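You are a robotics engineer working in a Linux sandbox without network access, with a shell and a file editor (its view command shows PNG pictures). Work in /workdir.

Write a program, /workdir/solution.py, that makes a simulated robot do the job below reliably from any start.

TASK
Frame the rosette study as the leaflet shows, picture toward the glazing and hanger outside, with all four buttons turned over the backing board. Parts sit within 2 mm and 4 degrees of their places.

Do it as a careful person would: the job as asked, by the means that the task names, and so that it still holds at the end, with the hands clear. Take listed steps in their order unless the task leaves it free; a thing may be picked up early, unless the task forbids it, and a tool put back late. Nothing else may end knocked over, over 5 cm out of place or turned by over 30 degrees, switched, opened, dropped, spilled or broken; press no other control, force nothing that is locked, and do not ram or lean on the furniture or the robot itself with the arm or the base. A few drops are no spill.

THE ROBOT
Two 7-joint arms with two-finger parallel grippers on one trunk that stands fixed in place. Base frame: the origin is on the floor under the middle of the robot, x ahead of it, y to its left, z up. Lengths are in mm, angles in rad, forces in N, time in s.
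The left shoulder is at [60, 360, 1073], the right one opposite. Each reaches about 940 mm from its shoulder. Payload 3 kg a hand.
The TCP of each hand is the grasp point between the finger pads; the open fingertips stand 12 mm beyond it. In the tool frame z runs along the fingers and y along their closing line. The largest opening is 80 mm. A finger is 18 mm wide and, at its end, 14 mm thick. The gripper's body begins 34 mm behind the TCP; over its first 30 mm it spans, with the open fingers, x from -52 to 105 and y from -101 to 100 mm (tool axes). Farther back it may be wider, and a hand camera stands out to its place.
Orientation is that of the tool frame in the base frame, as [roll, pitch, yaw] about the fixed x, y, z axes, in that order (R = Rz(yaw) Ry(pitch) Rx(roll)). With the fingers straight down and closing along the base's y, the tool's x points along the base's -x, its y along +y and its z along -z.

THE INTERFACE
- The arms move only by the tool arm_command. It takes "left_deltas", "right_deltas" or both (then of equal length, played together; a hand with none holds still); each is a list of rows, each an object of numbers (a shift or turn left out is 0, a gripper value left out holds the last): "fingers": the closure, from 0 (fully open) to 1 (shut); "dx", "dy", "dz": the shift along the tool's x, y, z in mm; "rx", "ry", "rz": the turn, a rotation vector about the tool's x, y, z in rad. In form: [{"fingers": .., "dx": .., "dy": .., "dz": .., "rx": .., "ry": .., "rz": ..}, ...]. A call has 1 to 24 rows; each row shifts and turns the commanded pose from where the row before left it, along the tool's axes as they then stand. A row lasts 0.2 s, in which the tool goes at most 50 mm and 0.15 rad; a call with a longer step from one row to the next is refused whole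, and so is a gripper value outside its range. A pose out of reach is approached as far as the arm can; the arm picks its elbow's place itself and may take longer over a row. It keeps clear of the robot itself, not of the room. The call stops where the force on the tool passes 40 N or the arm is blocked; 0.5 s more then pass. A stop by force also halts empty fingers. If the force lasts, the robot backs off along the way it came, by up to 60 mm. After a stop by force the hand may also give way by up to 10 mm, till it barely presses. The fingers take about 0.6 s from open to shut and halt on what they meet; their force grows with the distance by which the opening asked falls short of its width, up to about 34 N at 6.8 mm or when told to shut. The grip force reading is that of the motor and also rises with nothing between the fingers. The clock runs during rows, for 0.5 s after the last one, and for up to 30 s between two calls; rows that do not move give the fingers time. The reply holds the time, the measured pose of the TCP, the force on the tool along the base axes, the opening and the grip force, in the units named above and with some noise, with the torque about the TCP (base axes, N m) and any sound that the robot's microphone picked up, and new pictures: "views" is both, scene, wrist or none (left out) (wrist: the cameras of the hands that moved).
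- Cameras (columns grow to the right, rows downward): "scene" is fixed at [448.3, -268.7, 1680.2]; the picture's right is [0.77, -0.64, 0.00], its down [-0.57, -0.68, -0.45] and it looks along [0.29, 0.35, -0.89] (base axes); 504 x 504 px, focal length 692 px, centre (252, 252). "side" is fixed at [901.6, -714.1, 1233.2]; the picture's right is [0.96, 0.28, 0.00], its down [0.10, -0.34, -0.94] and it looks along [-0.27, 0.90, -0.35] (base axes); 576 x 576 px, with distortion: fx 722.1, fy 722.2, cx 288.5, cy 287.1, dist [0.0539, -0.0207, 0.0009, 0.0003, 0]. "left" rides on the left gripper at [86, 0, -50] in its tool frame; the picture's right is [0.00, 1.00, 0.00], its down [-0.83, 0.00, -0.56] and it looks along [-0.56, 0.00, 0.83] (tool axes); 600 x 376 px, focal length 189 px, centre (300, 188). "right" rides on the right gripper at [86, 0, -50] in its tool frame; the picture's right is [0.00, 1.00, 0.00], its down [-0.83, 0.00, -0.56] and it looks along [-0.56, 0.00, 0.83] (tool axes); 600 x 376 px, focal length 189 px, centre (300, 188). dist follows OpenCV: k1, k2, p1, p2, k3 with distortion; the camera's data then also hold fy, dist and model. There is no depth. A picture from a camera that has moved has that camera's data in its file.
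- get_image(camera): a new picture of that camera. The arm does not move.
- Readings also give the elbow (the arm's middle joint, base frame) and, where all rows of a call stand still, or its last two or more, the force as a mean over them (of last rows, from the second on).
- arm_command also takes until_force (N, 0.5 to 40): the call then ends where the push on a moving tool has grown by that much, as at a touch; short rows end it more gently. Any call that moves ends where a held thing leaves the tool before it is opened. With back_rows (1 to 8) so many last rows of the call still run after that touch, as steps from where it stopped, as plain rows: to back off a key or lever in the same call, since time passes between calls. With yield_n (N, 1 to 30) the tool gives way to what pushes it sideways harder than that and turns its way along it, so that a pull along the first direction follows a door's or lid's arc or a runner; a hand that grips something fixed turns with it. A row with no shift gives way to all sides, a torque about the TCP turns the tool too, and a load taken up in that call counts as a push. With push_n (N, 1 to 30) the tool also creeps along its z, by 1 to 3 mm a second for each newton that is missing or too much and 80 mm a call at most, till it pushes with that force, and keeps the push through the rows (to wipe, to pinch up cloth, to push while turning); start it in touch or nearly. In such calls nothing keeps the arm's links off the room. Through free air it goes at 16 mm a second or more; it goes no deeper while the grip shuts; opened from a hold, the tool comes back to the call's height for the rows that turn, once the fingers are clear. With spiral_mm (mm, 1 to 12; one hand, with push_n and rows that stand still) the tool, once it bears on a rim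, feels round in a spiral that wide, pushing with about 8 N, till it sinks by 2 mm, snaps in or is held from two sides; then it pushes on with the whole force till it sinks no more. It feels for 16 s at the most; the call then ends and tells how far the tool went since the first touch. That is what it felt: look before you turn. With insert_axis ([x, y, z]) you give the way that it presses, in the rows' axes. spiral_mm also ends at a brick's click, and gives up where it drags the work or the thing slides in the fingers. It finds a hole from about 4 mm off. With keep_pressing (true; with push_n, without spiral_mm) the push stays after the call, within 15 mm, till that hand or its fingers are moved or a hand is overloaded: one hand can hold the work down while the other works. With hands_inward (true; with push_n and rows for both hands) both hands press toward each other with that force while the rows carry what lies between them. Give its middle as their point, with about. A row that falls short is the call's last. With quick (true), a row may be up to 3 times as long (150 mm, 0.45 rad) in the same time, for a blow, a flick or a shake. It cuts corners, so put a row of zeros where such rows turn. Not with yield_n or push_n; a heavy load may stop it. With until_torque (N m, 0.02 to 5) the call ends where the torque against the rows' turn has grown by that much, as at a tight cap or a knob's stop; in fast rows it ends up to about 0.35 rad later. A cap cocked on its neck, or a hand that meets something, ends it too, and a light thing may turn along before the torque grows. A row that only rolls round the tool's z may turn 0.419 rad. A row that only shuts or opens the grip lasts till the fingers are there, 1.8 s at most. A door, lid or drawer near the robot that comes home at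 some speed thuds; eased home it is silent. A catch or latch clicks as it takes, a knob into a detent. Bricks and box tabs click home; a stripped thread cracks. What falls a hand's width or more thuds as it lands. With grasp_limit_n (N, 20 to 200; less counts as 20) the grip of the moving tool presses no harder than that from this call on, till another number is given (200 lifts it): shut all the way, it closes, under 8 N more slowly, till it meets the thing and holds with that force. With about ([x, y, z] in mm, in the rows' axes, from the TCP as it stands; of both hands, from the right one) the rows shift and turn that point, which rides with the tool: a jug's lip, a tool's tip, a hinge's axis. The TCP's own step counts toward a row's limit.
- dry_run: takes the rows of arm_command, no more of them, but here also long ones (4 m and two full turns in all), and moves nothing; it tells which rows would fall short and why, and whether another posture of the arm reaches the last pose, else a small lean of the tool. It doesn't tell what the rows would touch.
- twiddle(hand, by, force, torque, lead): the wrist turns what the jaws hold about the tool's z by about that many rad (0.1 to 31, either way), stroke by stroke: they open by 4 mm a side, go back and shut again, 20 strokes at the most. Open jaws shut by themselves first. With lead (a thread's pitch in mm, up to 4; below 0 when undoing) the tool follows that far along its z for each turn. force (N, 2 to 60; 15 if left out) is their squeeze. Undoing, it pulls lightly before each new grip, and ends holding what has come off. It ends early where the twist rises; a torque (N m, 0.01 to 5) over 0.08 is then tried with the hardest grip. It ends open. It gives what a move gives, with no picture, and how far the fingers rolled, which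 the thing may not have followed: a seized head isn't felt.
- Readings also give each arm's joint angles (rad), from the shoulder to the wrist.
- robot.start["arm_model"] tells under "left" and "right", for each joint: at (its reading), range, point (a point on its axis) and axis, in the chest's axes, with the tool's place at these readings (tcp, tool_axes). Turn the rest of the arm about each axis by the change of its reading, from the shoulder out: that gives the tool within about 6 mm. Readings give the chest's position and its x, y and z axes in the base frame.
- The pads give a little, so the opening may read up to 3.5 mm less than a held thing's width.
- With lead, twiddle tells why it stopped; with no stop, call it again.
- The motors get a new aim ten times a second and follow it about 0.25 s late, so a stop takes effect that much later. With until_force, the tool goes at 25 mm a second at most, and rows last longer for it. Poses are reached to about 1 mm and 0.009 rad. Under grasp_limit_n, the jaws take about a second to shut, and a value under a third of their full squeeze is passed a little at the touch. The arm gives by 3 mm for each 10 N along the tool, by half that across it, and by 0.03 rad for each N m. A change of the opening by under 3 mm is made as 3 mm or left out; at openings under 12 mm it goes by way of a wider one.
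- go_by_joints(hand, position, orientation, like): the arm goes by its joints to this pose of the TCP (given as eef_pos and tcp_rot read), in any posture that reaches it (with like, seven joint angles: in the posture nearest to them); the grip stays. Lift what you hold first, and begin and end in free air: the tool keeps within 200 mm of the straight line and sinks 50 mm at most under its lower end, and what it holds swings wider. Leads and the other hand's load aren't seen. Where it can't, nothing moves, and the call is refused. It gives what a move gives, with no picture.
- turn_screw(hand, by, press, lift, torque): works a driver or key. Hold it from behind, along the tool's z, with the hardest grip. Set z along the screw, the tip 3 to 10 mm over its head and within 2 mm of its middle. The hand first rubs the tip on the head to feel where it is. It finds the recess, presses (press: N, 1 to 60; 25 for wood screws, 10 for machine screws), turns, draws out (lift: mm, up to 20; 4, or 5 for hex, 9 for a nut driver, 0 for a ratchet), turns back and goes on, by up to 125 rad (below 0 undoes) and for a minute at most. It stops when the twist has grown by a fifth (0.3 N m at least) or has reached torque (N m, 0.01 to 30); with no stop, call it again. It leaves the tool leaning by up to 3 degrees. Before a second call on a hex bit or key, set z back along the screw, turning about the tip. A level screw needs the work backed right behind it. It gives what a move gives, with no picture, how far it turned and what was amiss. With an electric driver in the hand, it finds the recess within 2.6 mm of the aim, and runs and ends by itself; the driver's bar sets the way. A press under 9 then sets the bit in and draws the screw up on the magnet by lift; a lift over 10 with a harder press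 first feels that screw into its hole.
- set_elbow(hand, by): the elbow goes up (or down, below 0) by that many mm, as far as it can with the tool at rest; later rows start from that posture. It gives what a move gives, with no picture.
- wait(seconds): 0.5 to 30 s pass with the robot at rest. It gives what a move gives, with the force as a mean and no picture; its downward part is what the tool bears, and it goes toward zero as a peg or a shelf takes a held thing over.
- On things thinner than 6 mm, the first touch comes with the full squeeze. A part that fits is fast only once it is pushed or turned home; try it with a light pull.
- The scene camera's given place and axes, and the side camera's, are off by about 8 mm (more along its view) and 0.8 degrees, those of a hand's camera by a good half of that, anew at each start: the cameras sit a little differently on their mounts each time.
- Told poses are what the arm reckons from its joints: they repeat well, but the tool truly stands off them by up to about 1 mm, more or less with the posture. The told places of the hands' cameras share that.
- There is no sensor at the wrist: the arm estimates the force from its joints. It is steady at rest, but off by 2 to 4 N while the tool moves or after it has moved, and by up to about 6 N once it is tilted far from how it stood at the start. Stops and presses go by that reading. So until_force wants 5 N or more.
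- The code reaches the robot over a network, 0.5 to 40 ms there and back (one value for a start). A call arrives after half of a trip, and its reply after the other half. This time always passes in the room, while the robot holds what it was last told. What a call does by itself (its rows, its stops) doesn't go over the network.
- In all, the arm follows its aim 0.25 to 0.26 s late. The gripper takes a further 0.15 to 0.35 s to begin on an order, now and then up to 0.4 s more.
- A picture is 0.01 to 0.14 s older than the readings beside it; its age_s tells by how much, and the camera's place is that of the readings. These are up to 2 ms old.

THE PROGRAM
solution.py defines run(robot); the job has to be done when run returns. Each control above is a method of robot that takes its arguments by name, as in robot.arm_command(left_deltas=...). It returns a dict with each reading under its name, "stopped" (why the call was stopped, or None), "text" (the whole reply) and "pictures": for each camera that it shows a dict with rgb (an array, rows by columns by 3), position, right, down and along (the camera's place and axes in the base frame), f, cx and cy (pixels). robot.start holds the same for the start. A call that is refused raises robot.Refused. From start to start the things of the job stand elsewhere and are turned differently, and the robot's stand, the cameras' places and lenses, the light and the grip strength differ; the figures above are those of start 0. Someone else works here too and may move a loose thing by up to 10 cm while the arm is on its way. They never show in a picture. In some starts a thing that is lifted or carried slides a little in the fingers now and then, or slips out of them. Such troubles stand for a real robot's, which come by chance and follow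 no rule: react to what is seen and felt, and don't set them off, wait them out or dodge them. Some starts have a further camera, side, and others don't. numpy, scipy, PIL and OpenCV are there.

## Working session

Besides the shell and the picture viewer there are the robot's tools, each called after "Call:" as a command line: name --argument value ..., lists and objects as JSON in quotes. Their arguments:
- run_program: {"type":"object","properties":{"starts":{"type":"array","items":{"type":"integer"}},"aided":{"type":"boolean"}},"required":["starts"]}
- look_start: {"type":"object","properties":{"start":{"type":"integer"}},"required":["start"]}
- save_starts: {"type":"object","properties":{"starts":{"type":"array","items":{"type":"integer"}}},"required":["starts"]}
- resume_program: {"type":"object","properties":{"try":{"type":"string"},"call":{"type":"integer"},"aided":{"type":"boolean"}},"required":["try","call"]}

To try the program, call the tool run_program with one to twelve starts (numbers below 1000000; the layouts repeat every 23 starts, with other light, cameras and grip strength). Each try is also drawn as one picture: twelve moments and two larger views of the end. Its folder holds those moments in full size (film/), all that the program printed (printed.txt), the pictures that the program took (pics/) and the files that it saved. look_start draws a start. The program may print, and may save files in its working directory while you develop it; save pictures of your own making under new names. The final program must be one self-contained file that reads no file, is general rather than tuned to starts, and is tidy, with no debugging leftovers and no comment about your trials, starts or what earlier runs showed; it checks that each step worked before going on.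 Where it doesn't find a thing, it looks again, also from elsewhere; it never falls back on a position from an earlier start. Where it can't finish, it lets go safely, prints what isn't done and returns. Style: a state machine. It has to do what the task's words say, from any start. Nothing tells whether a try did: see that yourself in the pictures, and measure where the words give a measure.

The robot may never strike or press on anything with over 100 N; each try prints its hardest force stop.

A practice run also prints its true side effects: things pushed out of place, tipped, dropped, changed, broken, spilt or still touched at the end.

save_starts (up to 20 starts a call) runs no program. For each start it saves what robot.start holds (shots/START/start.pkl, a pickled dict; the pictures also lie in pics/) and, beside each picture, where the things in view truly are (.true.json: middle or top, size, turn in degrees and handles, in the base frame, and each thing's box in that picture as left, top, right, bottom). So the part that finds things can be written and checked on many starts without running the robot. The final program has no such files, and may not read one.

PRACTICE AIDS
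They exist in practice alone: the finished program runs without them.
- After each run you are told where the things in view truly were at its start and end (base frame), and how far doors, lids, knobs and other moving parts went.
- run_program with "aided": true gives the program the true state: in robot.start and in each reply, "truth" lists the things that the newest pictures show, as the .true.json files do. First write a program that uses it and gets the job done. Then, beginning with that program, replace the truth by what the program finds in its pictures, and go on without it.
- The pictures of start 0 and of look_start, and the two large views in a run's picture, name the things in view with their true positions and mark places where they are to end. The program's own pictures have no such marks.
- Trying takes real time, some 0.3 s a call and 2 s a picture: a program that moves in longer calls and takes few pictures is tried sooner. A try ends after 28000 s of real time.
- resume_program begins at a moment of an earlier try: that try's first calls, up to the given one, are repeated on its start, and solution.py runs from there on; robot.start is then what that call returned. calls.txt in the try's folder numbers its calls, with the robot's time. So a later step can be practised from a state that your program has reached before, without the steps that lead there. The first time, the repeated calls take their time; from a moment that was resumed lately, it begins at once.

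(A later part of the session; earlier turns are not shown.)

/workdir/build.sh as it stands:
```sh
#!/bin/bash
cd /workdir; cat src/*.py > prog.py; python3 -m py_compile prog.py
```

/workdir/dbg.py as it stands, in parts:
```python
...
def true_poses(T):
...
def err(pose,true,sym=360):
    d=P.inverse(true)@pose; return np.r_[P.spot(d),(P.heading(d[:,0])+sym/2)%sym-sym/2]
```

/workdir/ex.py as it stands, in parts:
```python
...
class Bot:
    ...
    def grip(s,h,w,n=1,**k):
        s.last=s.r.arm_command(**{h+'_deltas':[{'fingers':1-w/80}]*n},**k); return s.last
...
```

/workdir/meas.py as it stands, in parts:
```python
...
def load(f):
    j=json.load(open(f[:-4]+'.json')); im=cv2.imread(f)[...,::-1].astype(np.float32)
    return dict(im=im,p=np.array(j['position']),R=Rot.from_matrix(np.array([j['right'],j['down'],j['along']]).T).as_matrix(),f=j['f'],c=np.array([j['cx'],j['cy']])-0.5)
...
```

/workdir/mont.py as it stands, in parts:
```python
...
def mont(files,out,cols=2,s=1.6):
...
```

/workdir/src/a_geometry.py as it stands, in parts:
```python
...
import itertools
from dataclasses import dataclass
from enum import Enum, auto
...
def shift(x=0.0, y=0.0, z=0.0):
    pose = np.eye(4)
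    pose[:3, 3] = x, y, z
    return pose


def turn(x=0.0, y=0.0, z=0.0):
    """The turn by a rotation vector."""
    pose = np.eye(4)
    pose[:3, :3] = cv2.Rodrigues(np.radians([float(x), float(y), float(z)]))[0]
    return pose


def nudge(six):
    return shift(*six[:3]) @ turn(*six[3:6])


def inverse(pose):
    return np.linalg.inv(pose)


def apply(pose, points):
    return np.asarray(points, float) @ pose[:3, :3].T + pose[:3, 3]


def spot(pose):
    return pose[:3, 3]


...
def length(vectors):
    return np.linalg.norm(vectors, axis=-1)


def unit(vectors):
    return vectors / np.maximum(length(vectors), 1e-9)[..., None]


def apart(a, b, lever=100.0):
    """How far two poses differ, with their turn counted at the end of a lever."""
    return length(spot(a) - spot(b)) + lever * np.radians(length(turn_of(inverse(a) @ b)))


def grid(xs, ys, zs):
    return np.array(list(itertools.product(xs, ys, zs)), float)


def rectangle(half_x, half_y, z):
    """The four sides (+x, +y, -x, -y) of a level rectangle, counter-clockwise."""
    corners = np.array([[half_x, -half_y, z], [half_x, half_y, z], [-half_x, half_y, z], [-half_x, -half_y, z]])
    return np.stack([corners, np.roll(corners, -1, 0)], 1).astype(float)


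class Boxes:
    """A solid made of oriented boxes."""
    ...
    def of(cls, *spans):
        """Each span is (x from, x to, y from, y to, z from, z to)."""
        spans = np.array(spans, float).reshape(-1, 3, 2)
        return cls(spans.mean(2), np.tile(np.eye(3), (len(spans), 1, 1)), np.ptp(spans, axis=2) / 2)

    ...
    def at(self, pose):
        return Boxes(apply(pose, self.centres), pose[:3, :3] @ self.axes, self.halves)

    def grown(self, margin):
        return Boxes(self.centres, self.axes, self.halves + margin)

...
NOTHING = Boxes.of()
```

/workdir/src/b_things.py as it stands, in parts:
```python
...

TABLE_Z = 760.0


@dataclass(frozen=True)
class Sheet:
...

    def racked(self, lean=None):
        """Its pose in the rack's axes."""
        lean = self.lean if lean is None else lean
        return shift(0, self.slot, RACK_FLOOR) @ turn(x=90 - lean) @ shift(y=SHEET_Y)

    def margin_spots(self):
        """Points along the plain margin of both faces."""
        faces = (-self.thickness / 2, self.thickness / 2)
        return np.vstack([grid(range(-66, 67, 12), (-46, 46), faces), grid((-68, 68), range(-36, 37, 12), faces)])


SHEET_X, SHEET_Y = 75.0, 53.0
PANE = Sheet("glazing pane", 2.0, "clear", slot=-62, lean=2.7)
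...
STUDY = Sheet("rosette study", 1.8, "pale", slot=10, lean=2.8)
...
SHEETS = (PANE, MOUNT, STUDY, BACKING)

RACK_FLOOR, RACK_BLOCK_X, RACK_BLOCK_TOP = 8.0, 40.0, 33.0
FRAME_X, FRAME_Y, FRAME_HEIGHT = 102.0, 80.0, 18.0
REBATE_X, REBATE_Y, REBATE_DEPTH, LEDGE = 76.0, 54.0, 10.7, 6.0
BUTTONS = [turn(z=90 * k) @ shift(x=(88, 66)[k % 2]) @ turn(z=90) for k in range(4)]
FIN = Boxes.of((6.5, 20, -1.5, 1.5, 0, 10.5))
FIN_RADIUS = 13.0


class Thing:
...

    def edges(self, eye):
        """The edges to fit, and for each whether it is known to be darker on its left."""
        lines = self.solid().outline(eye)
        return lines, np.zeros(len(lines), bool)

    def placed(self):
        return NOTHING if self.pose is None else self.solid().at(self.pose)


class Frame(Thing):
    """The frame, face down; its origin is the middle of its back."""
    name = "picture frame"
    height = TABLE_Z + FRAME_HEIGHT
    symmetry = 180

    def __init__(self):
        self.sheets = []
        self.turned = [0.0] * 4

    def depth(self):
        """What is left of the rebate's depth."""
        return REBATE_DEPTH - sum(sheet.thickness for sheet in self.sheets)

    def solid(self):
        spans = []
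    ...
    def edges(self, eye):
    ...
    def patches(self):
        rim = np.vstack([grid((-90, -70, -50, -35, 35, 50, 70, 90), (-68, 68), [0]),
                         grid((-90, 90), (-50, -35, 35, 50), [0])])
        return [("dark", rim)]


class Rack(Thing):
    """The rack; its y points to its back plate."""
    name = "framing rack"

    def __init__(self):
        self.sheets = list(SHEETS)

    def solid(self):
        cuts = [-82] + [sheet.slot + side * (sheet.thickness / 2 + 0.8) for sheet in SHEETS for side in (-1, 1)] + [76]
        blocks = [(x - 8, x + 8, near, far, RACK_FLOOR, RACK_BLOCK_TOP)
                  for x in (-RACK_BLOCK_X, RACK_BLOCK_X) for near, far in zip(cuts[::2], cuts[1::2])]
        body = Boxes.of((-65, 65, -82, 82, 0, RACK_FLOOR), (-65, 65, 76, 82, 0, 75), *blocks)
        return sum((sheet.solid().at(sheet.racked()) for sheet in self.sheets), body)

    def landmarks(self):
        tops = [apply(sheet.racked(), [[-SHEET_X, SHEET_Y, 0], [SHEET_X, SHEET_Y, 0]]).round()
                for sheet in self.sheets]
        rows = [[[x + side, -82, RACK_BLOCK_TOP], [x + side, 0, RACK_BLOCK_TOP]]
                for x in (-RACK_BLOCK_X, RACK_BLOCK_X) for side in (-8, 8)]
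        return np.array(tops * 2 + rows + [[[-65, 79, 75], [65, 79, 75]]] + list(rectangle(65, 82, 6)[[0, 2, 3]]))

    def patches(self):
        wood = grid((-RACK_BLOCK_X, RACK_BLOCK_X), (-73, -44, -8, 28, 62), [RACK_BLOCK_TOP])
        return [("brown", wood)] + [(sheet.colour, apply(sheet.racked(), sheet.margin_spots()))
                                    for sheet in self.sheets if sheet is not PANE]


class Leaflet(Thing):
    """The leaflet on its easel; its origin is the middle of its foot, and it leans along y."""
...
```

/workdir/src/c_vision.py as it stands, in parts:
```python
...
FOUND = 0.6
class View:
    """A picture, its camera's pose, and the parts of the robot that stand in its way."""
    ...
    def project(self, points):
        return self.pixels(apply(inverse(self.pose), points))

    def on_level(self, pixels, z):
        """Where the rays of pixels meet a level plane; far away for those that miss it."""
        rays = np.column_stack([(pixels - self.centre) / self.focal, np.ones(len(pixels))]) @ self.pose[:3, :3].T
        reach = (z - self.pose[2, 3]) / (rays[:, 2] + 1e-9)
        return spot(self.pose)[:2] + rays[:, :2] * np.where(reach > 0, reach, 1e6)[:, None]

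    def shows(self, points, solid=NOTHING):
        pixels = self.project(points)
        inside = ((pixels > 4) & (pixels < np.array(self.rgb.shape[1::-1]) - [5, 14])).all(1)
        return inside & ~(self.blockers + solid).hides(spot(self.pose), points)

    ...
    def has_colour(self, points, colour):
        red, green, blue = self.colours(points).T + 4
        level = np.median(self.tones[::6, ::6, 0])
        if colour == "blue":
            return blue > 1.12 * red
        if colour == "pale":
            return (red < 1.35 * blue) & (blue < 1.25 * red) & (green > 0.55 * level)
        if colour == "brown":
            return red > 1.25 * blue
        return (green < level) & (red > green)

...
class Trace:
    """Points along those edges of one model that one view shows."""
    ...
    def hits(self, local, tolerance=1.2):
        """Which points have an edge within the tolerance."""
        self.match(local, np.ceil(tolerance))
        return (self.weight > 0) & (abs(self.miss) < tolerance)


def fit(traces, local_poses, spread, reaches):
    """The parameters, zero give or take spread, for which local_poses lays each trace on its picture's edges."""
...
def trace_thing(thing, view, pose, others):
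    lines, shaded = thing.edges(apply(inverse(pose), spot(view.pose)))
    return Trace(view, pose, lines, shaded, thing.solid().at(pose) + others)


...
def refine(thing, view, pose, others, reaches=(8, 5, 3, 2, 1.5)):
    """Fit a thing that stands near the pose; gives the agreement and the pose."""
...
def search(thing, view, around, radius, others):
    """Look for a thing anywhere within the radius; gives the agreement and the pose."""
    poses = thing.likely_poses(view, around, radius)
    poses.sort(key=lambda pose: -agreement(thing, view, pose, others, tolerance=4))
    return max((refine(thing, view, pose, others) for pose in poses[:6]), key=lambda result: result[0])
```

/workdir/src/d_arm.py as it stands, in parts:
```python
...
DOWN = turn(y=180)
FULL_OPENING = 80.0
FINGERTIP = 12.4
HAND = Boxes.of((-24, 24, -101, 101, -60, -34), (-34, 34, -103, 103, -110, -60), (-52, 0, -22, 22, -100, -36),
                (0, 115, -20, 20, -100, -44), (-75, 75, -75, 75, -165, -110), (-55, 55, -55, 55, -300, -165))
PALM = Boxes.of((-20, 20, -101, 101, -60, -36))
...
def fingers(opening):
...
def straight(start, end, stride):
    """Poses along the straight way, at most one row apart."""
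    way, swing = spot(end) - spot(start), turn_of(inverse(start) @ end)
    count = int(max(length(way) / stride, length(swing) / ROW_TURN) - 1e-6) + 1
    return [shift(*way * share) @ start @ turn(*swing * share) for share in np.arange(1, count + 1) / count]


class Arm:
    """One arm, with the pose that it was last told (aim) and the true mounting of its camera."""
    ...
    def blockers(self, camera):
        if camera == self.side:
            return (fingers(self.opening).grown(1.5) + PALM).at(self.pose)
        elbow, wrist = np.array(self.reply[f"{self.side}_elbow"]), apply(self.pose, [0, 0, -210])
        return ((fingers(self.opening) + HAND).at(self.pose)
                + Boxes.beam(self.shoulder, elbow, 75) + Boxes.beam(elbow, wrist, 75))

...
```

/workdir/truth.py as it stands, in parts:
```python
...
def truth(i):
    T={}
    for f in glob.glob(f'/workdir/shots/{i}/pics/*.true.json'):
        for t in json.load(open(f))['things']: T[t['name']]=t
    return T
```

```bash
cd /workdir && python3 - <<'E'
p='/workdir/src/d_arm.py'; s=open(p).read()
s=s.replace('''                (0, 115, -20, 20, -100, -44), (-75, 75, -75, 75, -165, -110), (-55, 55, -55, 55, -300, -165))''','''                (0, 100, -20, 20, -100, -42), (100, 118, -20, 20, -90, -52),
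                (-75, 75, -75, 75, -165, -110), (-55, 55, -55, 55, -300, -165))''')
open(p,'w').write(s)
p='/workdir/src/c_vision.py'; s=open(p).read()
s=s.replace('''        if colour == "brown":
            return red > 1.25 * blue
''','''        if colour in ("brown", "wood"):
            return red > (1.25 if colour == "brown" else 1.6) * blue
''')
s+='''def find_sheet(sheet, view, guesses, others):
    """Fit a sheet that is near one of the guessed poses; gives the share of its edges that show, and its pose."""
    def traced(pose):
        lines = sheet.edges(apply(inverse(pose), spot(view.pose)))
        return Trace(view, pose, lines, np.zeros(len(lines), bool), others, spacing=3), inverse(view.pose) @ pose

    def share(pose, tolerance):
        trace, local = traced(pose)
        return trace.hits(local, tolerance).sum() / (len(trace.points) + 10)

    def fitted(pose):
        for reaches in ((7, 4), (3, 2, 1.5)):
            trace, local = traced(pose)
            pose = pose @ nudge(fit([trace], lambda p: [local @ nudge(p)], (3, 1.5, 3, 3, 1.5, 1.5), reaches))
        return share(pose, 1.0), pose

    return max(map(fitted, sorted(guesses, key=lambda pose: -share(pose, 4))[:8]), key=lambda result: result[0])


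def camera_mounting(frame, views, poses, others):
    """How a hand's camera truly sits, and the frame's pose, from views that each gave a pose for the frame."""
    spread = np.array([4, 4, 4, 0.6, 0.6, 0.6, 10, 10, 0.2, 3])
    corners = frame.solid().corners()[:32]

    def place(p):
        return poses[0] @ shift(*p[6:9]) @ turn(z=p[9])

    def local_poses(p):
        return [inverse(view.told @ nudge(p)) @ place(p) for view in views]

    def misses(p):
        pixels = [view.pixels(apply(local, corners)) - view.project(apply(pose, corners))
                  for view, local, pose in zip(views, local_poses(p), poses)]
        return np.concatenate([np.ravel(pixels), p / spread])

    rough = least_squares(misses, np.zeros(10), loss="soft_l1").x
    for view in views:
        view.pose = view.told @ nudge(rough)
    traces = [trace_thing(frame, view, place(rough), others) for view in views]
    fine = rough + fit(traces, lambda p: local_poses(rough + p), spread, (3, 2, 1.5, 1.5))
    for view in views:
        view.pose = view.told @ nudge(fine)
    return nudge(fine), place(fine)


'''
open(p,'w').write(s)
p='/workdir/src/b_things.py'; s=open(p).read()
s=s.replace('''    def racked(self, lean=None):''','''    def edges(self, eye):
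        """Its silhouette, and that of its window, as seen from the eye."""
        outward = np.array([eye[0], eye[1], -eye[0], -eye[1]])
        lines = []
        for inset in {0, self.border}:
            sides = rectangle(SHEET_X - inset, SHEET_Y - inset, np.sign(eye[2]) * self.thickness / 2)
            sides[(outward + inset > [SHEET_X, SHEET_Y] * 2) != bool(inset), :, 2] *= -1
            lines.append(sides)
        return np.vstack(lines)

    def racked(self, lean=None):''')
s=s.replace("TABLE_Z = 760.0\n","TABLE_Z = 760.0\nTABLE = Boxes.of((0, 2000, -1500, 1500, 0, TABLE_Z))\n")
s=s.replace("RACK_FLOOR, RACK_BLOCK_X, RACK_BLOCK_TOP = 8.0, 40.0, 33.0\n","RACK_FLOOR, RACK_BLOCK_X, RACK_BLOCK_TOP = 8.0, 40.0, 33.0\nRACK_BLOCKS = grid((-RACK_BLOCK_X, RACK_BLOCK_X), (-73, -44, -8, 28, 62), [RACK_BLOCK_TOP])\n")
s=s.replace('''        wood = grid((-RACK_BLOCK_X, RACK_BLOCK_X), (-73, -44, -8, 28, 62), [RACK_BLOCK_TOP])
        return [("brown", wood)] + [(sheet.colour, apply(sheet.racked(), sheet.margin_spots()))
                                    for sheet in self.sheets if sheet is not PANE]
''','''        return [("brown", RACK_BLOCKS)] + [(sheet.colour, apply(sheet.racked(), sheet.margin_spots()))
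                                           for sheet in self.sheets if sheet is not PANE]

    def handles(self):
        return [shift(*block) @ turn(z=90) @ DOWN @ turn(y=tilt) @ shift(z=1)
                for block in RACK_BLOCKS[RACK_BLOCKS[:, 1] < 0] for tilt in (0, -15, -30)]
''')
s=s.replace('''        return [("dark", rim)]
''','''        return [("dark", rim)]

    def pinch(self, index, side, angle):
        """The tool's pose when it holds a button's fin at that angle; side is 0 or 180."""
        return BUTTONS[index] @ turn(z=angle) @ shift(FIN_RADIUS, 0, 16.5) @ turn(z=side) @ DOWN

    def handles(self):
        return [self.pinch(index, side, angle) for index, angle in enumerate(self.turned) for side in (0, 180)]
''')
s=s.replace('''    symmetry = 180

''','''    symmetry = 180
    half_size, handle_width = (FRAME_X, FRAME_Y), 3.0

''').replace('''    name = "framing rack"
''','''    name = "framing rack"
    half_size, handle_width = (65, 82), 16.0
''')
open(p,'w').write(s)
E
cat > src/e_scene.py <<'E'
# ------------------------------------------------------------------------------------------- scene

SEARCH_RADIUS = 130.0


class Lost(Trouble):
    """A thing isn't where it was."""


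class TableMap:
    """Where pictures have shown the bare table top, and where the floor or something lying on it."""
    CELL, ORIGIN, SHAPE = 10, np.array([100, -900]), (100, 160)

    def __init__(self):
        self.points = grid(*map(range, self.SHAPE), [0]) * self.CELL + [*self.ORIGIN, TABLE_Z]
        self.evidence = np.zeros(self.SHAPE)

    def add(self, view, solid):
        votes = view.shows(self.points, solid.grown(12)) * (view.has_colour(self.points, "wood") - 0.6)
        self.evidence += votes.reshape(self.SHAPE)

    def bare(self, points):
        cells = np.clip(np.rint((points[:, :2] - self.ORIGIN) / self.CELL).astype(int), 0, np.subtract(self.SHAPE, 1))
        return self.evidence[tuple(cells.T)] >= 0


class Scene:
    """What is known of the things on the table."""

    def __init__(self):
        self.frame, self.rack, self.leaflet = self.things = Frame(), Rack(), Leaflet()
        self.table = TableMap()

    def solid(self, without=None):
        return sum((thing.placed() for thing in self.things if thing is not without), NOTHING)

    def sighting(self, thing, view):
        """The agreement and the pose of a thing that may have been moved since it was last seen."""
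        others = self.solid(thing)
        score, pose = refine(thing, view, thing.pose, others)
        if score < 0.9:
            moved_score, moved_pose = search(thing, view, spot(thing.pose), SEARCH_RADIUS, others)
            if moved_score > score + 0.03:
                return moved_score, thing.unflipped(moved_pose)
        return score, pose

    def locate(self, thing, view):
        """Measure the thing; gives how far it is from where it was thought to be."""
        score, pose = self.sighting(thing, view)
        if score < FOUND:
            raise Lost(f"the {thing.name} isn't in sight")
        moved, thing.pose = apart(thing.pose, pose), pose
        return moved

    def watch(self, view, without):
        """Follow the other things, as far as they show; tells whether one has moved."""
        moved = False
        for thing in self.things:
            if thing is not without:
                stayed, _ = refine(thing, view, thing.pose, self.solid(thing))
                score, pose = self.sighting(thing, view) if stayed < FOUND else (0, None)
                if score > max(FOUND + 0.1, stayed + 0.25):
                    thing.pose, moved = pose, True
        return moved

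    def survey(self, thing, views, around, radius):
        """Search all views for the thing and take the pose on which they agree best; tells whether there is one."""
        found = [search(thing, view, around, radius, self.solid(thing)) for view in views]

        def support(result):
            return result[0] / 10 + sum(score for score, pose in found
                                        if apart(thing.unflipped(pose, result[1]), result[1]) < 50)

        sure = [result for result in found if result[0] > FOUND]
        if sure:
            thing.pose = thing.unflipped(max(sure, key=support)[1])
        return bool(sure)


E
cat > src/f_plans.py <<'E'
# ------------------------------------------------------------------------------------------- plans

GRIP_ASIDE, GRIP_DEPTH = 42.0, 8.0
SHEET_GRIPS = [shift(side * GRIP_ASIDE, SHEET_Y - GRIP_DEPTH) @ turn(x=90) @ turn(z=90 - 90 * side) @ turn(y=tilt)
               for tilt in (0, -15, 15, -30) for side in (1, -1)]
STAND_LEAN, OPEN_LEAN, FOOT_GAP = 20.0, 42.5, 1.2
PICK_OPENING, PRESS_OPENING, HANDLE_PLAY = 20.0, 60.0, 14.0
BUTTON_TURN = 90.0
LEAST_GAP = 6.0


def tip_reach(direction):
    """How far the fingertips stand out from the TCP in a direction given in the tool's axes."""
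    return FINGERTIP * abs(direction[2]) + 8 * abs(direction[0])


def effort(arm, poses, opening, target, scene):
    """How awkward it is to work on the target in these poses; infinite where it can't be done."""
    strain = max(arm.strain(pose) for pose in poses)
    if strain >= 1:
        return np.inf
    others, own, body = scene.solid(target), target.placed() + TABLE, HAND + fingers(opening)
    gap = min(body.at(pose).gap(others, 30) for pose in poses)
    if min(gap - 3, *(HAND.at(pose).gap(own, 30) for pose in poses)) < LEAST_GAP:
        return np.inf
    return strain ** 2 + (1 - gap / 30) ** 2 * 2


@dataclass
class SheetPlan:
    """The arm takes the sheet with the grip, and hinges it on the frame's long side at 0 or 180 degrees."""
    arm: Arm
    sheet: Sheet
    grip: np.ndarray
    hinge: int

    def cost(self, scene):
        pick = scene.rack.pose @ self.sheet.racked() @ self.grip
        cost = abs(self.grip[1, 0]) + effort(self.arm, [pick], PICK_OPENING, scene.rack, scene)
        if cost < np.inf:
            poses = [self.standing(scene.frame) @ self.grip, *self.lowering(scene.frame, 3), self.pressing(scene.frame)]
            cost += effort(self.arm, poses, FULL_OPENING, scene.frame, scene)
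        return cost

    def wall(self, frame):
        """Axes at the foot of the rebate's wall; the sheet is to lie toward -y."""
        below = sum(sheet.thickness for sheet in SHEETS[:SHEETS.index(self.sheet)])
        return frame.pose @ turn(z=self.hinge) @ shift(0, REBATE_Y, below - REBATE_DEPTH)

    def standing(self, frame, lean=STAND_LEAN, gap=FOOT_GAP):
        """The sheet's pose when it stands at the wall."""
        thickness = self.sheet.thickness
        foot = shift(y=-gap - thickness * np.cos(np.radians(lean)))
        return self.wall(frame) @ foot @ turn(x=90 + lean) @ shift(0, SHEET_Y, -thickness / 2)

    def lying(self, frame):
        return self.standing(frame, 90, REBATE_Y - SHEET_Y)

    def lowering(self, frame, count):
        """The open hand's poses as one finger lets the sheet's top edge down, till its tip is just over the rim."""
        depth = frame.pose[2, 3] - self.wall(frame)[2, 3]
        flat = np.degrees(np.arccos((depth + 11.4) / (2 * SHEET_Y)))
        poses = []
        for lean, tilt, gap, over_tip in np.linspace((45, STAND_LEAN, 0.5, 11), (flat, 10, -0.5, 7), count):
            edge = self.standing(frame, lean, gap) @ shift(0, SHEET_Y, self.sheet.thickness / 2) @ turn(x=tilt - lean)
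            height = tip_reach(self.grip[1]) - over_tip
            poses.append(edge @ shift(0, height - self.grip[1, 3], -FULL_OPENING / 2) @ self.grip)
        return poses

    def pressing(self, frame):
        """The hand's pose when both fingertips touch the lying sheet, beside the hanger."""
        pose = self.wall(frame) @ turn(x=90) @ self.grip
        height = self.sheet.thickness + tip_reach(self.grip[1])
        pose[:3, 3] = apply(self.wall(frame), [np.sign(self.grip[0, 3]) * 30, -REBATE_Y, height])
        return pose


@dataclass
class ButtonPlan:
    arm: Arm
    index: int
    side: int

    def cost(self, scene):
        return effort(self.arm, self.sweep(scene.frame, 5), HANDLE_PLAY, scene.frame, scene)

    def sweep(self, frame, count):
        angles = np.linspace(frame.turned[self.index], BUTTON_TURN, count)
        return [frame.pose @ frame.pinch(self.index, self.side, angle) for angle in angles]


@dataclass
class DragPlan:
    """The arm holds the thing by the handle and slides it to the goal."""
    arm: Arm
    thing: Thing
    handle: np.ndarray
    goal: np.ndarray

    def cost(self, scene):
        opening = self.thing.handle_width + HANDLE_PLAY
        way = unit(apply(inverse(self.thing.pose), spot(self.goal)))
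        cost = abs(np.cross(way, spot(self.handle))[2]) / 100
        for pose in (self.thing.pose, self.goal):
            with self.thing.supposed_at(pose):
                cost += effort(self.arm, [pose @ self.handle], opening, self.thing, scene)
        return cost


class Planner:
    """Finds the easiest way to do the next step."""

    def __init__(self, scene, arms):
        self.scene, self.arms = scene, arms
        self.working = self.hinge = None

    def cost(self, plan):
        return plan.cost(self.scene) + 0.4 * (plan.arm is not self.working)

    def best(self, plans):
        cost, plan = min(((self.cost(plan), plan) for plan in plans), key=lambda pair: pair[0], default=(np.inf, None))
        return plan if cost < np.inf else None

    def sheet_plan(self, sheet, hinge):
        return self.best(SheetPlan(arm, sheet, grip, hinge) for arm in self.arms for grip in SHEET_GRIPS)

    def sheet_plans(self):
        """Plans for as many of the next sheets as can be done, with the hanger at the study's top."""
        def rank(plans):
            return -len(plans), sum(self.cost(plan) + 0.2 * (plan.hinge != self.hinge) for plan in plans)

        done = self.scene.frame.sheets
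        hinges = [self.hinge] if STUDY in done else (0, 180)
        return min((list(itertools.takewhile(bool, (self.sheet_plan(sheet, hinge) for sheet in SHEETS[len(done):])))
                    for hinge in hinges), key=rank)

    def button_plans(self):
        """Plans for those of the open buttons that can be reached."""
        plans = (self.best(ButtonPlan(arm, index, side) for arm in self.arms for side in (0, 180))
                 for index in self.scene.frame.open_buttons())
        return sorted(filter(None, plans), key=self.cost)

    def drag_plan(self, thing, goal):
        others = self.scene.solid(thing)
        least = min(thing.placed().gap(others, 15), 15) - 3
        if any(thing.solid().at(pose).gap(others, 15) < least for pose in straight(thing.pose, goal, 25)):
            return None
        return self.best(DragPlan(arm, thing, handle, goal) for arm in self.arms for handle in thing.handles())

    def free_places(self, thing):
        """Poses on the bare table to which the thing could be slid, the nearest first, each with its distance."""
        footprint = grid(*(np.linspace(-half, half, 9) for half in thing.half_size), [0])
        middle = (abs(footprint[:, :2]) < 0.6 * np.array(thing.half_size)).all(1)
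        for distance, direction in itertools.product(range(20, 161, 20), range(0, 360, 15)):
            pose = shift(*turn(z=direction)[:3, 0] * distance) @ thing.pose
            bare = self.scene.table.bare(apply(pose, footprint))
            if bare[middle].all():
                yield distance + 200 * np.mean(~bare), pose

    def room_making_plan(self, things, plans_of, wanted):
        """Slide one of the things to where plans_of gives as many of the wanted plans as may be."""
        places = [(far, thing, pose) for thing in things for far, pose in self.free_places(thing)]
        chosen, lowest = None, np.inf
        for far, thing, pose in sorted(places, key=lambda place: place[0]):
            if far > lowest:
                break
            with thing.supposed_at(pose):
                plans = plans_of()
                total = far + 300 * (wanted - len(plans)) + 60 * max(map(self.cost, plans), default=np.inf)
            if total < lowest and (drag := self.drag_plan(thing, pose)):
                chosen, lowest = drag, total
        return chosen


E
python3 - <<'E'
p='/workdir/src/b_things.py'; s=open(p).read()
s=s.replace('''        return NOTHING if self.pose is None else self.solid().at(self.pose)
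''','''        return NOTHING if self.pose is None else self.solid().at(self.pose)

    def unflipped(self, pose, like=None):
        """Of the poses that look the same, the one nearest to another (its present one, if none is given)."""
        like = next(known for known in (like, self.pose, pose) if known is not None)
        return min((pose @ turn(z=yaw) for yaw in range(0, 360, self.symmetry)), key=lambda twin: apart(twin, like))

    @contextmanager
    def supposed_at(self, pose):
        actual, self.pose = self.pose, pose
        try:
            yield
        finally:
            self.pose = actual
''')
s=s.replace('''    def pinch(self''','''    def open_buttons(self):
        return [index for index, angle in enumerate(self.turned) if abs(angle - BUTTON_TURN) > 2.5]

    def pinch(self''').replace("FIN_RADIUS = 13.0\n","FIN_RADIUS, BUTTON_TURN = 13.0, 90.0\n")
open(p,'w').write(s)
p='/workdir/src/f_plans.py'; s=open(p).read(); open(p,'w').write(s.replace("BUTTON_TURN = 90.0\n",""))
p='/workdir/src/a_geometry.py'; s=open(p).read(); open(p,'w').write(s.replace("from dataclasses","from contextlib import contextmanager\nfrom dataclasses"))
E
cat > t4.py <<'E'
import pickle,time,sys,types
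from dbg import *
from truth import truth
np.set_printoptions(precision=0,suppress=True,linewidth=170)
def desc(p,pl):
    c=f'{p.cost(pl.scene):.1f}'
    if isinstance(p,P.SheetPlan): return f"{p.arm.side[0]}{'+' if p.grip[0,3]>0 else '-'}g{np.degrees(np.arcsin(p.grip[1,0])):.0f}h{p.hinge//180}({c})"
    if isinstance(p,P.ButtonPlan): return f"{p.arm.side[0]}B{p.index}({c})"
    return f"DRAG {p.thing.name[-5:]} {p.arm.side[0]} {(P.spot(p.goal)-P.spot(p.thing.pose))[:2]} h{P.spot(p.handle)[:2]} t{np.degrees(np.arccos(-p.handle[2,2])):.0f}({c})"
ims=[]
for i in map(int,sys.argv[1:]):
    s=pickle.load(open(f'shots/{i}/start.pkl','rb')); rb=types.SimpleNamespace(start=s); t0=time.time()
    arms=[P.Arm(rb,h) for h in('right','left')]; sc=P.Scene()
    views=[P.View(c,s['pictures'][c],np.eye(4),arms[0].blockers(c)+arms[1].blockers(c)) for c in('scene','left','right')]
    hint=views[0].on_level(views[0].centre[None],760)[0]
    TP=true_poses(truth(i)); out=[]
    for th in sc.things:
        sc.survey(th,views,hint,450)
        if th.name in TP: out.append(f'{P.length(err(th.pose,TP[th.name])[:2]):.0f}'); th.pose=TP[th.name]
    for v in views: sc.table.add(v,sc.solid())
    im=cv2.cvtColor(cv2.resize((128+np.sign(sc.table.evidence)*60).astype('u1'),None,fx=3,fy=3,interpolation=0),8)
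    def draw(th,col):
        for b in th.placed().corners().reshape(-1,8,3): cv2.polylines(im,[cv2.convexHull(((b[:,:2]-sc.table.ORIGIN)[:,::-1]*.3+1).astype('i4'))],True,col)
    for th in sc.things: draw(th,(0,0,255))
    pl=P.Planner(sc,arms); home=sc.rack.pose; t0=time.time()
    while 1:
        n=4-len(sc.frame.sheets)
        if n: f,things=pl.sheet_plans,(sc.rack,sc.frame)
        elif (n:=len(sc.frame.open_buttons())): f,things=pl.button_plans,(sc.frame,)
        else: break
        ps=f(); p=ps[0] if ps else pl.room_making_plan(things,f,n)
        if not p: out.append('FAIL'); break
        out.append(desc(p,pl)); pl.working=p.arm
        if isinstance(p,P.SheetPlan): sc.rack.sheets.remove(p.sheet); sc.frame.sheets.append(p.sheet); pl.hinge=p.hinge
        elif isinstance(p,P.ButtonPlan): sc.frame.turned[p.index]=90
        else: p.thing.pose=p.goal; draw(p.thing,(255,0,0))
    if sc.rack.pose is not home:
        p=pl.drag_plan(sc.rack,home); out.append(desc(p,pl) if p else 'NOBACK')
    print(i,*out,f'{time.time()-t0:.0f}s',flush=True); ims.append(im[::-1,::-1].copy())
import mont; mont.mont(ims,'v/a.jpg',5,.8)
E
./build.sh; python3 t4.py $(seq 0 22)
```

```text
0 4 1 13 r-g-15h0(0.7) DRAG  rack r [-19.   5.] h[-40. -72.] t30(0.3) r-g-15h0(1.2) l-g-30h0(0.9) l-g-30h0(1.1) lB1(0.0) lB3(0.0) lB2(0.1) DRAG frame l [-16. -58.] h[ 0. 53.] t0(0.4) lB0(0.0) DRAG  rack r [19. -5.] h[-40. -72.] t30(0.3) 4s
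1 6 8 7 l-g0h0(0.2) l-g-15h0(0.3) l-g-15h0(0.3) l-g-15h0(0.4) lB2(0.0) lB3(0.2) DRAG frame l [-19.  -5.] h[ -0. -53.] t0(0.3) lB1(0.2) lB0(0.3) 1s
2 19 6 25 r-g0h1(0.0) r-g0h1(0.1) r-g0h1(0.1) r-g0h1(0.3) rB2(0.0) rB3(0.3) rB0(0.3) DRAG frame r [-14. -14.] h[ -0. -53.] t0(0.1) rB1(0.5) 1s
3 12 7 12 r-g-15h1(0.5) r-g-15h1(0.5) r-g-30h1(0.8) r-g-30h1(1.2) rB3(0.0) rB0(0.1) rB1(0.5) DRAG frame r [-28. -28.] h[75.  0.] t0(0.1) rB2(0.6) 1s
4 13 14 12 r+g0h1(1.0) DRAG  rack r [-100.    0.] h[-40. -73.] t15(0.4) r-g0h1(0.8) r-g0h1(0.8) r+g15h1(1.2) rB0(0.0) rB1(0.3) lB3(0.6) DRAG frame l [-35.  20.] h[75.  0.] t0(0.3) lB2(0.3) DRAG  rack r [100.   0.] h[-40. -72.] t30(0.1) 6s
5 3 4 14 r+g0h0(0.0) r+g0h0(0.0) r+g0h0(0.0) r+g0h0(0.0) rB3(0.0) rB0(0.2) rB1(0.4) DRAG frame r [-19.  -5.] h[75.  0.] t0(0.1) rB2(0.5) 1s
6 6 8 20 r-g0h0(0.1) r-g0h0(0.2) r-g-15h0(0.3) r-g-15h0(0.5) rB2(0.0) rB1(0.0) rB0(0.2) lB3(0.5) 0s
7 7 8 7 r-g0h1(0.2) r-g0h1(0.6) r-g0h1(1.0) l-g-30h1(1.0) lB0(0.0) lB2(0.0) lB1(0.4) lB3(0.9) 0s
8 3 2 5 r-g-15h0(0.3) r-g-15h0(0.3) r-g0h0(0.2) r-g-15h0(0.4) rB1(0.0) rB2(0.3) DRAG frame r [-40.   0.] h[-75.   0.] t0(0.4) rB3(0.1) rB0(0.5) 1s
9 12 1 l-g0h0(0.3) l-g-15h0(0.6) l-g-30h0(0.8) l-g-30h0(1.2) lB3(0.0) lB2(0.3) lB1(0.5) DRAG frame l [-19.   5.] h[ -0. -53.] t0(0.1) lB0(0.2) 0s
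10 12 0 0 r+g0h0(0.0) r+g0h0(0.0) r+g0h0(0.0) r+g0h0(0.0) rB0(0.0) rB2(0.0) rB3(0.1) DRAG frame r [-35.  20.] h[ -0. -53.] t0(0.2) rB1(0.1) 1s
11 2 0 13 r+g0h0(0.0) r+g0h0(0.0) r+g0h0(0.0) r+g0h0(0.0) rB1(0.0) rB3(0.0) rB0(0.1) DRAG frame r [-40.   0.] h[75.  0.] t0(0.0) rB2(0.6) 1s
12 7 7 12 r-g0h0(0.7) r-g0h0(1.4) DRAG  rack r [-80.   0.] h[ 40. -44.] t30(0.6) r-g0h0(0.7) r-g0h0(1.1) rB2(0.0) rB3(0.3) DRAG frame r [-39. -10.] h[ -0. -53.] t0(0.2) rB0(0.3) rB1(0.4) DRAG  rack r [80.  0.] h[-40. -44.] t30(0.2) 4s
13 22 18 20 r-g-15h1(0.3) r-g-15h1(0.7) r-g-30h1(0.9) r-g-30h1(1.4) rB0(0.1) rB3(0.1) lB1(0.7) DRAG frame l [-39. -10.] h[ 0. 53.] t0(0.4) lB2(0.4) 0s
14 14 14 0 r-g-30h0(0.7) r-g-15h0(1.0) r-g-30h0(0.7) r-g-30h0(0.7) rB1(0.0) rB2(0.0) DRAG frame r [-60.   0.] h[ 0. 53.] t0(0.3) rB3(0.0) rB0(0.3) 1s
15 3 12 15 l-g-15h0(0.5) l-g-15h0(0.9) l-g-30h0(1.0) DRAG  rack l [-19.   5.] h[-40. -72.] t30(0.0) l-g-30h0(1.2) lB1(0.0) lB3(0.0) lB2(0.0) DRAG frame l [-20. -35.] h[-75.   0.] t0(0.3) lB0(0.1) DRAG  rack l [19. -5.] h[-40. -72.] t30(0.0) 1s
16 21 15 27 r+g0h0(0.0) r+g0h0(0.0) r+g0h0(0.0) r+g0h0(0.0) rB0(0.0) rB3(0.0) rB1(0.3) rB2(0.3) 0s
17 2 3 4 l-g-15h1(0.4) l-g-15h1(0.6) l-g-30h1(0.6) l-g-30h1(0.9) lB1(0.0) lB2(0.0) lB0(0.1) lB3(0.5) 0s
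18 22 23 26 r-g0h1(0.0) r-g0h1(0.0) r-g0h1(0.1) r-g0h1(0.2) rB0(0.0) rB1(0.0) DRAG frame r [-58. -16.] h[ 0. 53.] t0(0.4) rB2(0.0) rB3(0.1) 1s
19 8 2 7 r-g0h1(0.0) r-g0h1(0.0) r-g0h1(0.0) r-g0h1(0.0) rB0(0.0) rB2(0.0) rB3(0.2) DRAG frame r [-35.  20.] h[ -0. -53.] t0(0.2) rB1(0.2) 1s
20 13 14 7 r-g-15h1(0.7) r-g-15h1(1.1) r-g-15h1(1.5) DRAG  rack r [-35. -20.] h[-40. -72.] t30(0.1) r-g-15h1(1.3) rB0(0.0) rB2(0.1) rB3(0.2) DRAG frame r [-35. -20.] h[ -0. -53.] t0(0.1) rB1(0.2) DRAG  rack r [35. 20.] h[-40. -72.] t30(0.1) 1s
21 11 14 9 l-g-15h1(0.5) l-g-15h1(0.9) l-g-30h1(0.9) l-g-30h1(1.3) lB0(0.0) lB1(0.2) lB2(0.4) lB3(0.7) 0s
22 14 9 34 r+g-15h0(1.0) r+g-15h0(0.9) r+g-15h0(1.0) r+g-30h0(1.2) lB3(0.0) lB2(0.2) lB0(0.4) DRAG frame l [-39.  10.] h[ -0. -53.] t0(0.1) lB1(0.3) 0s
```

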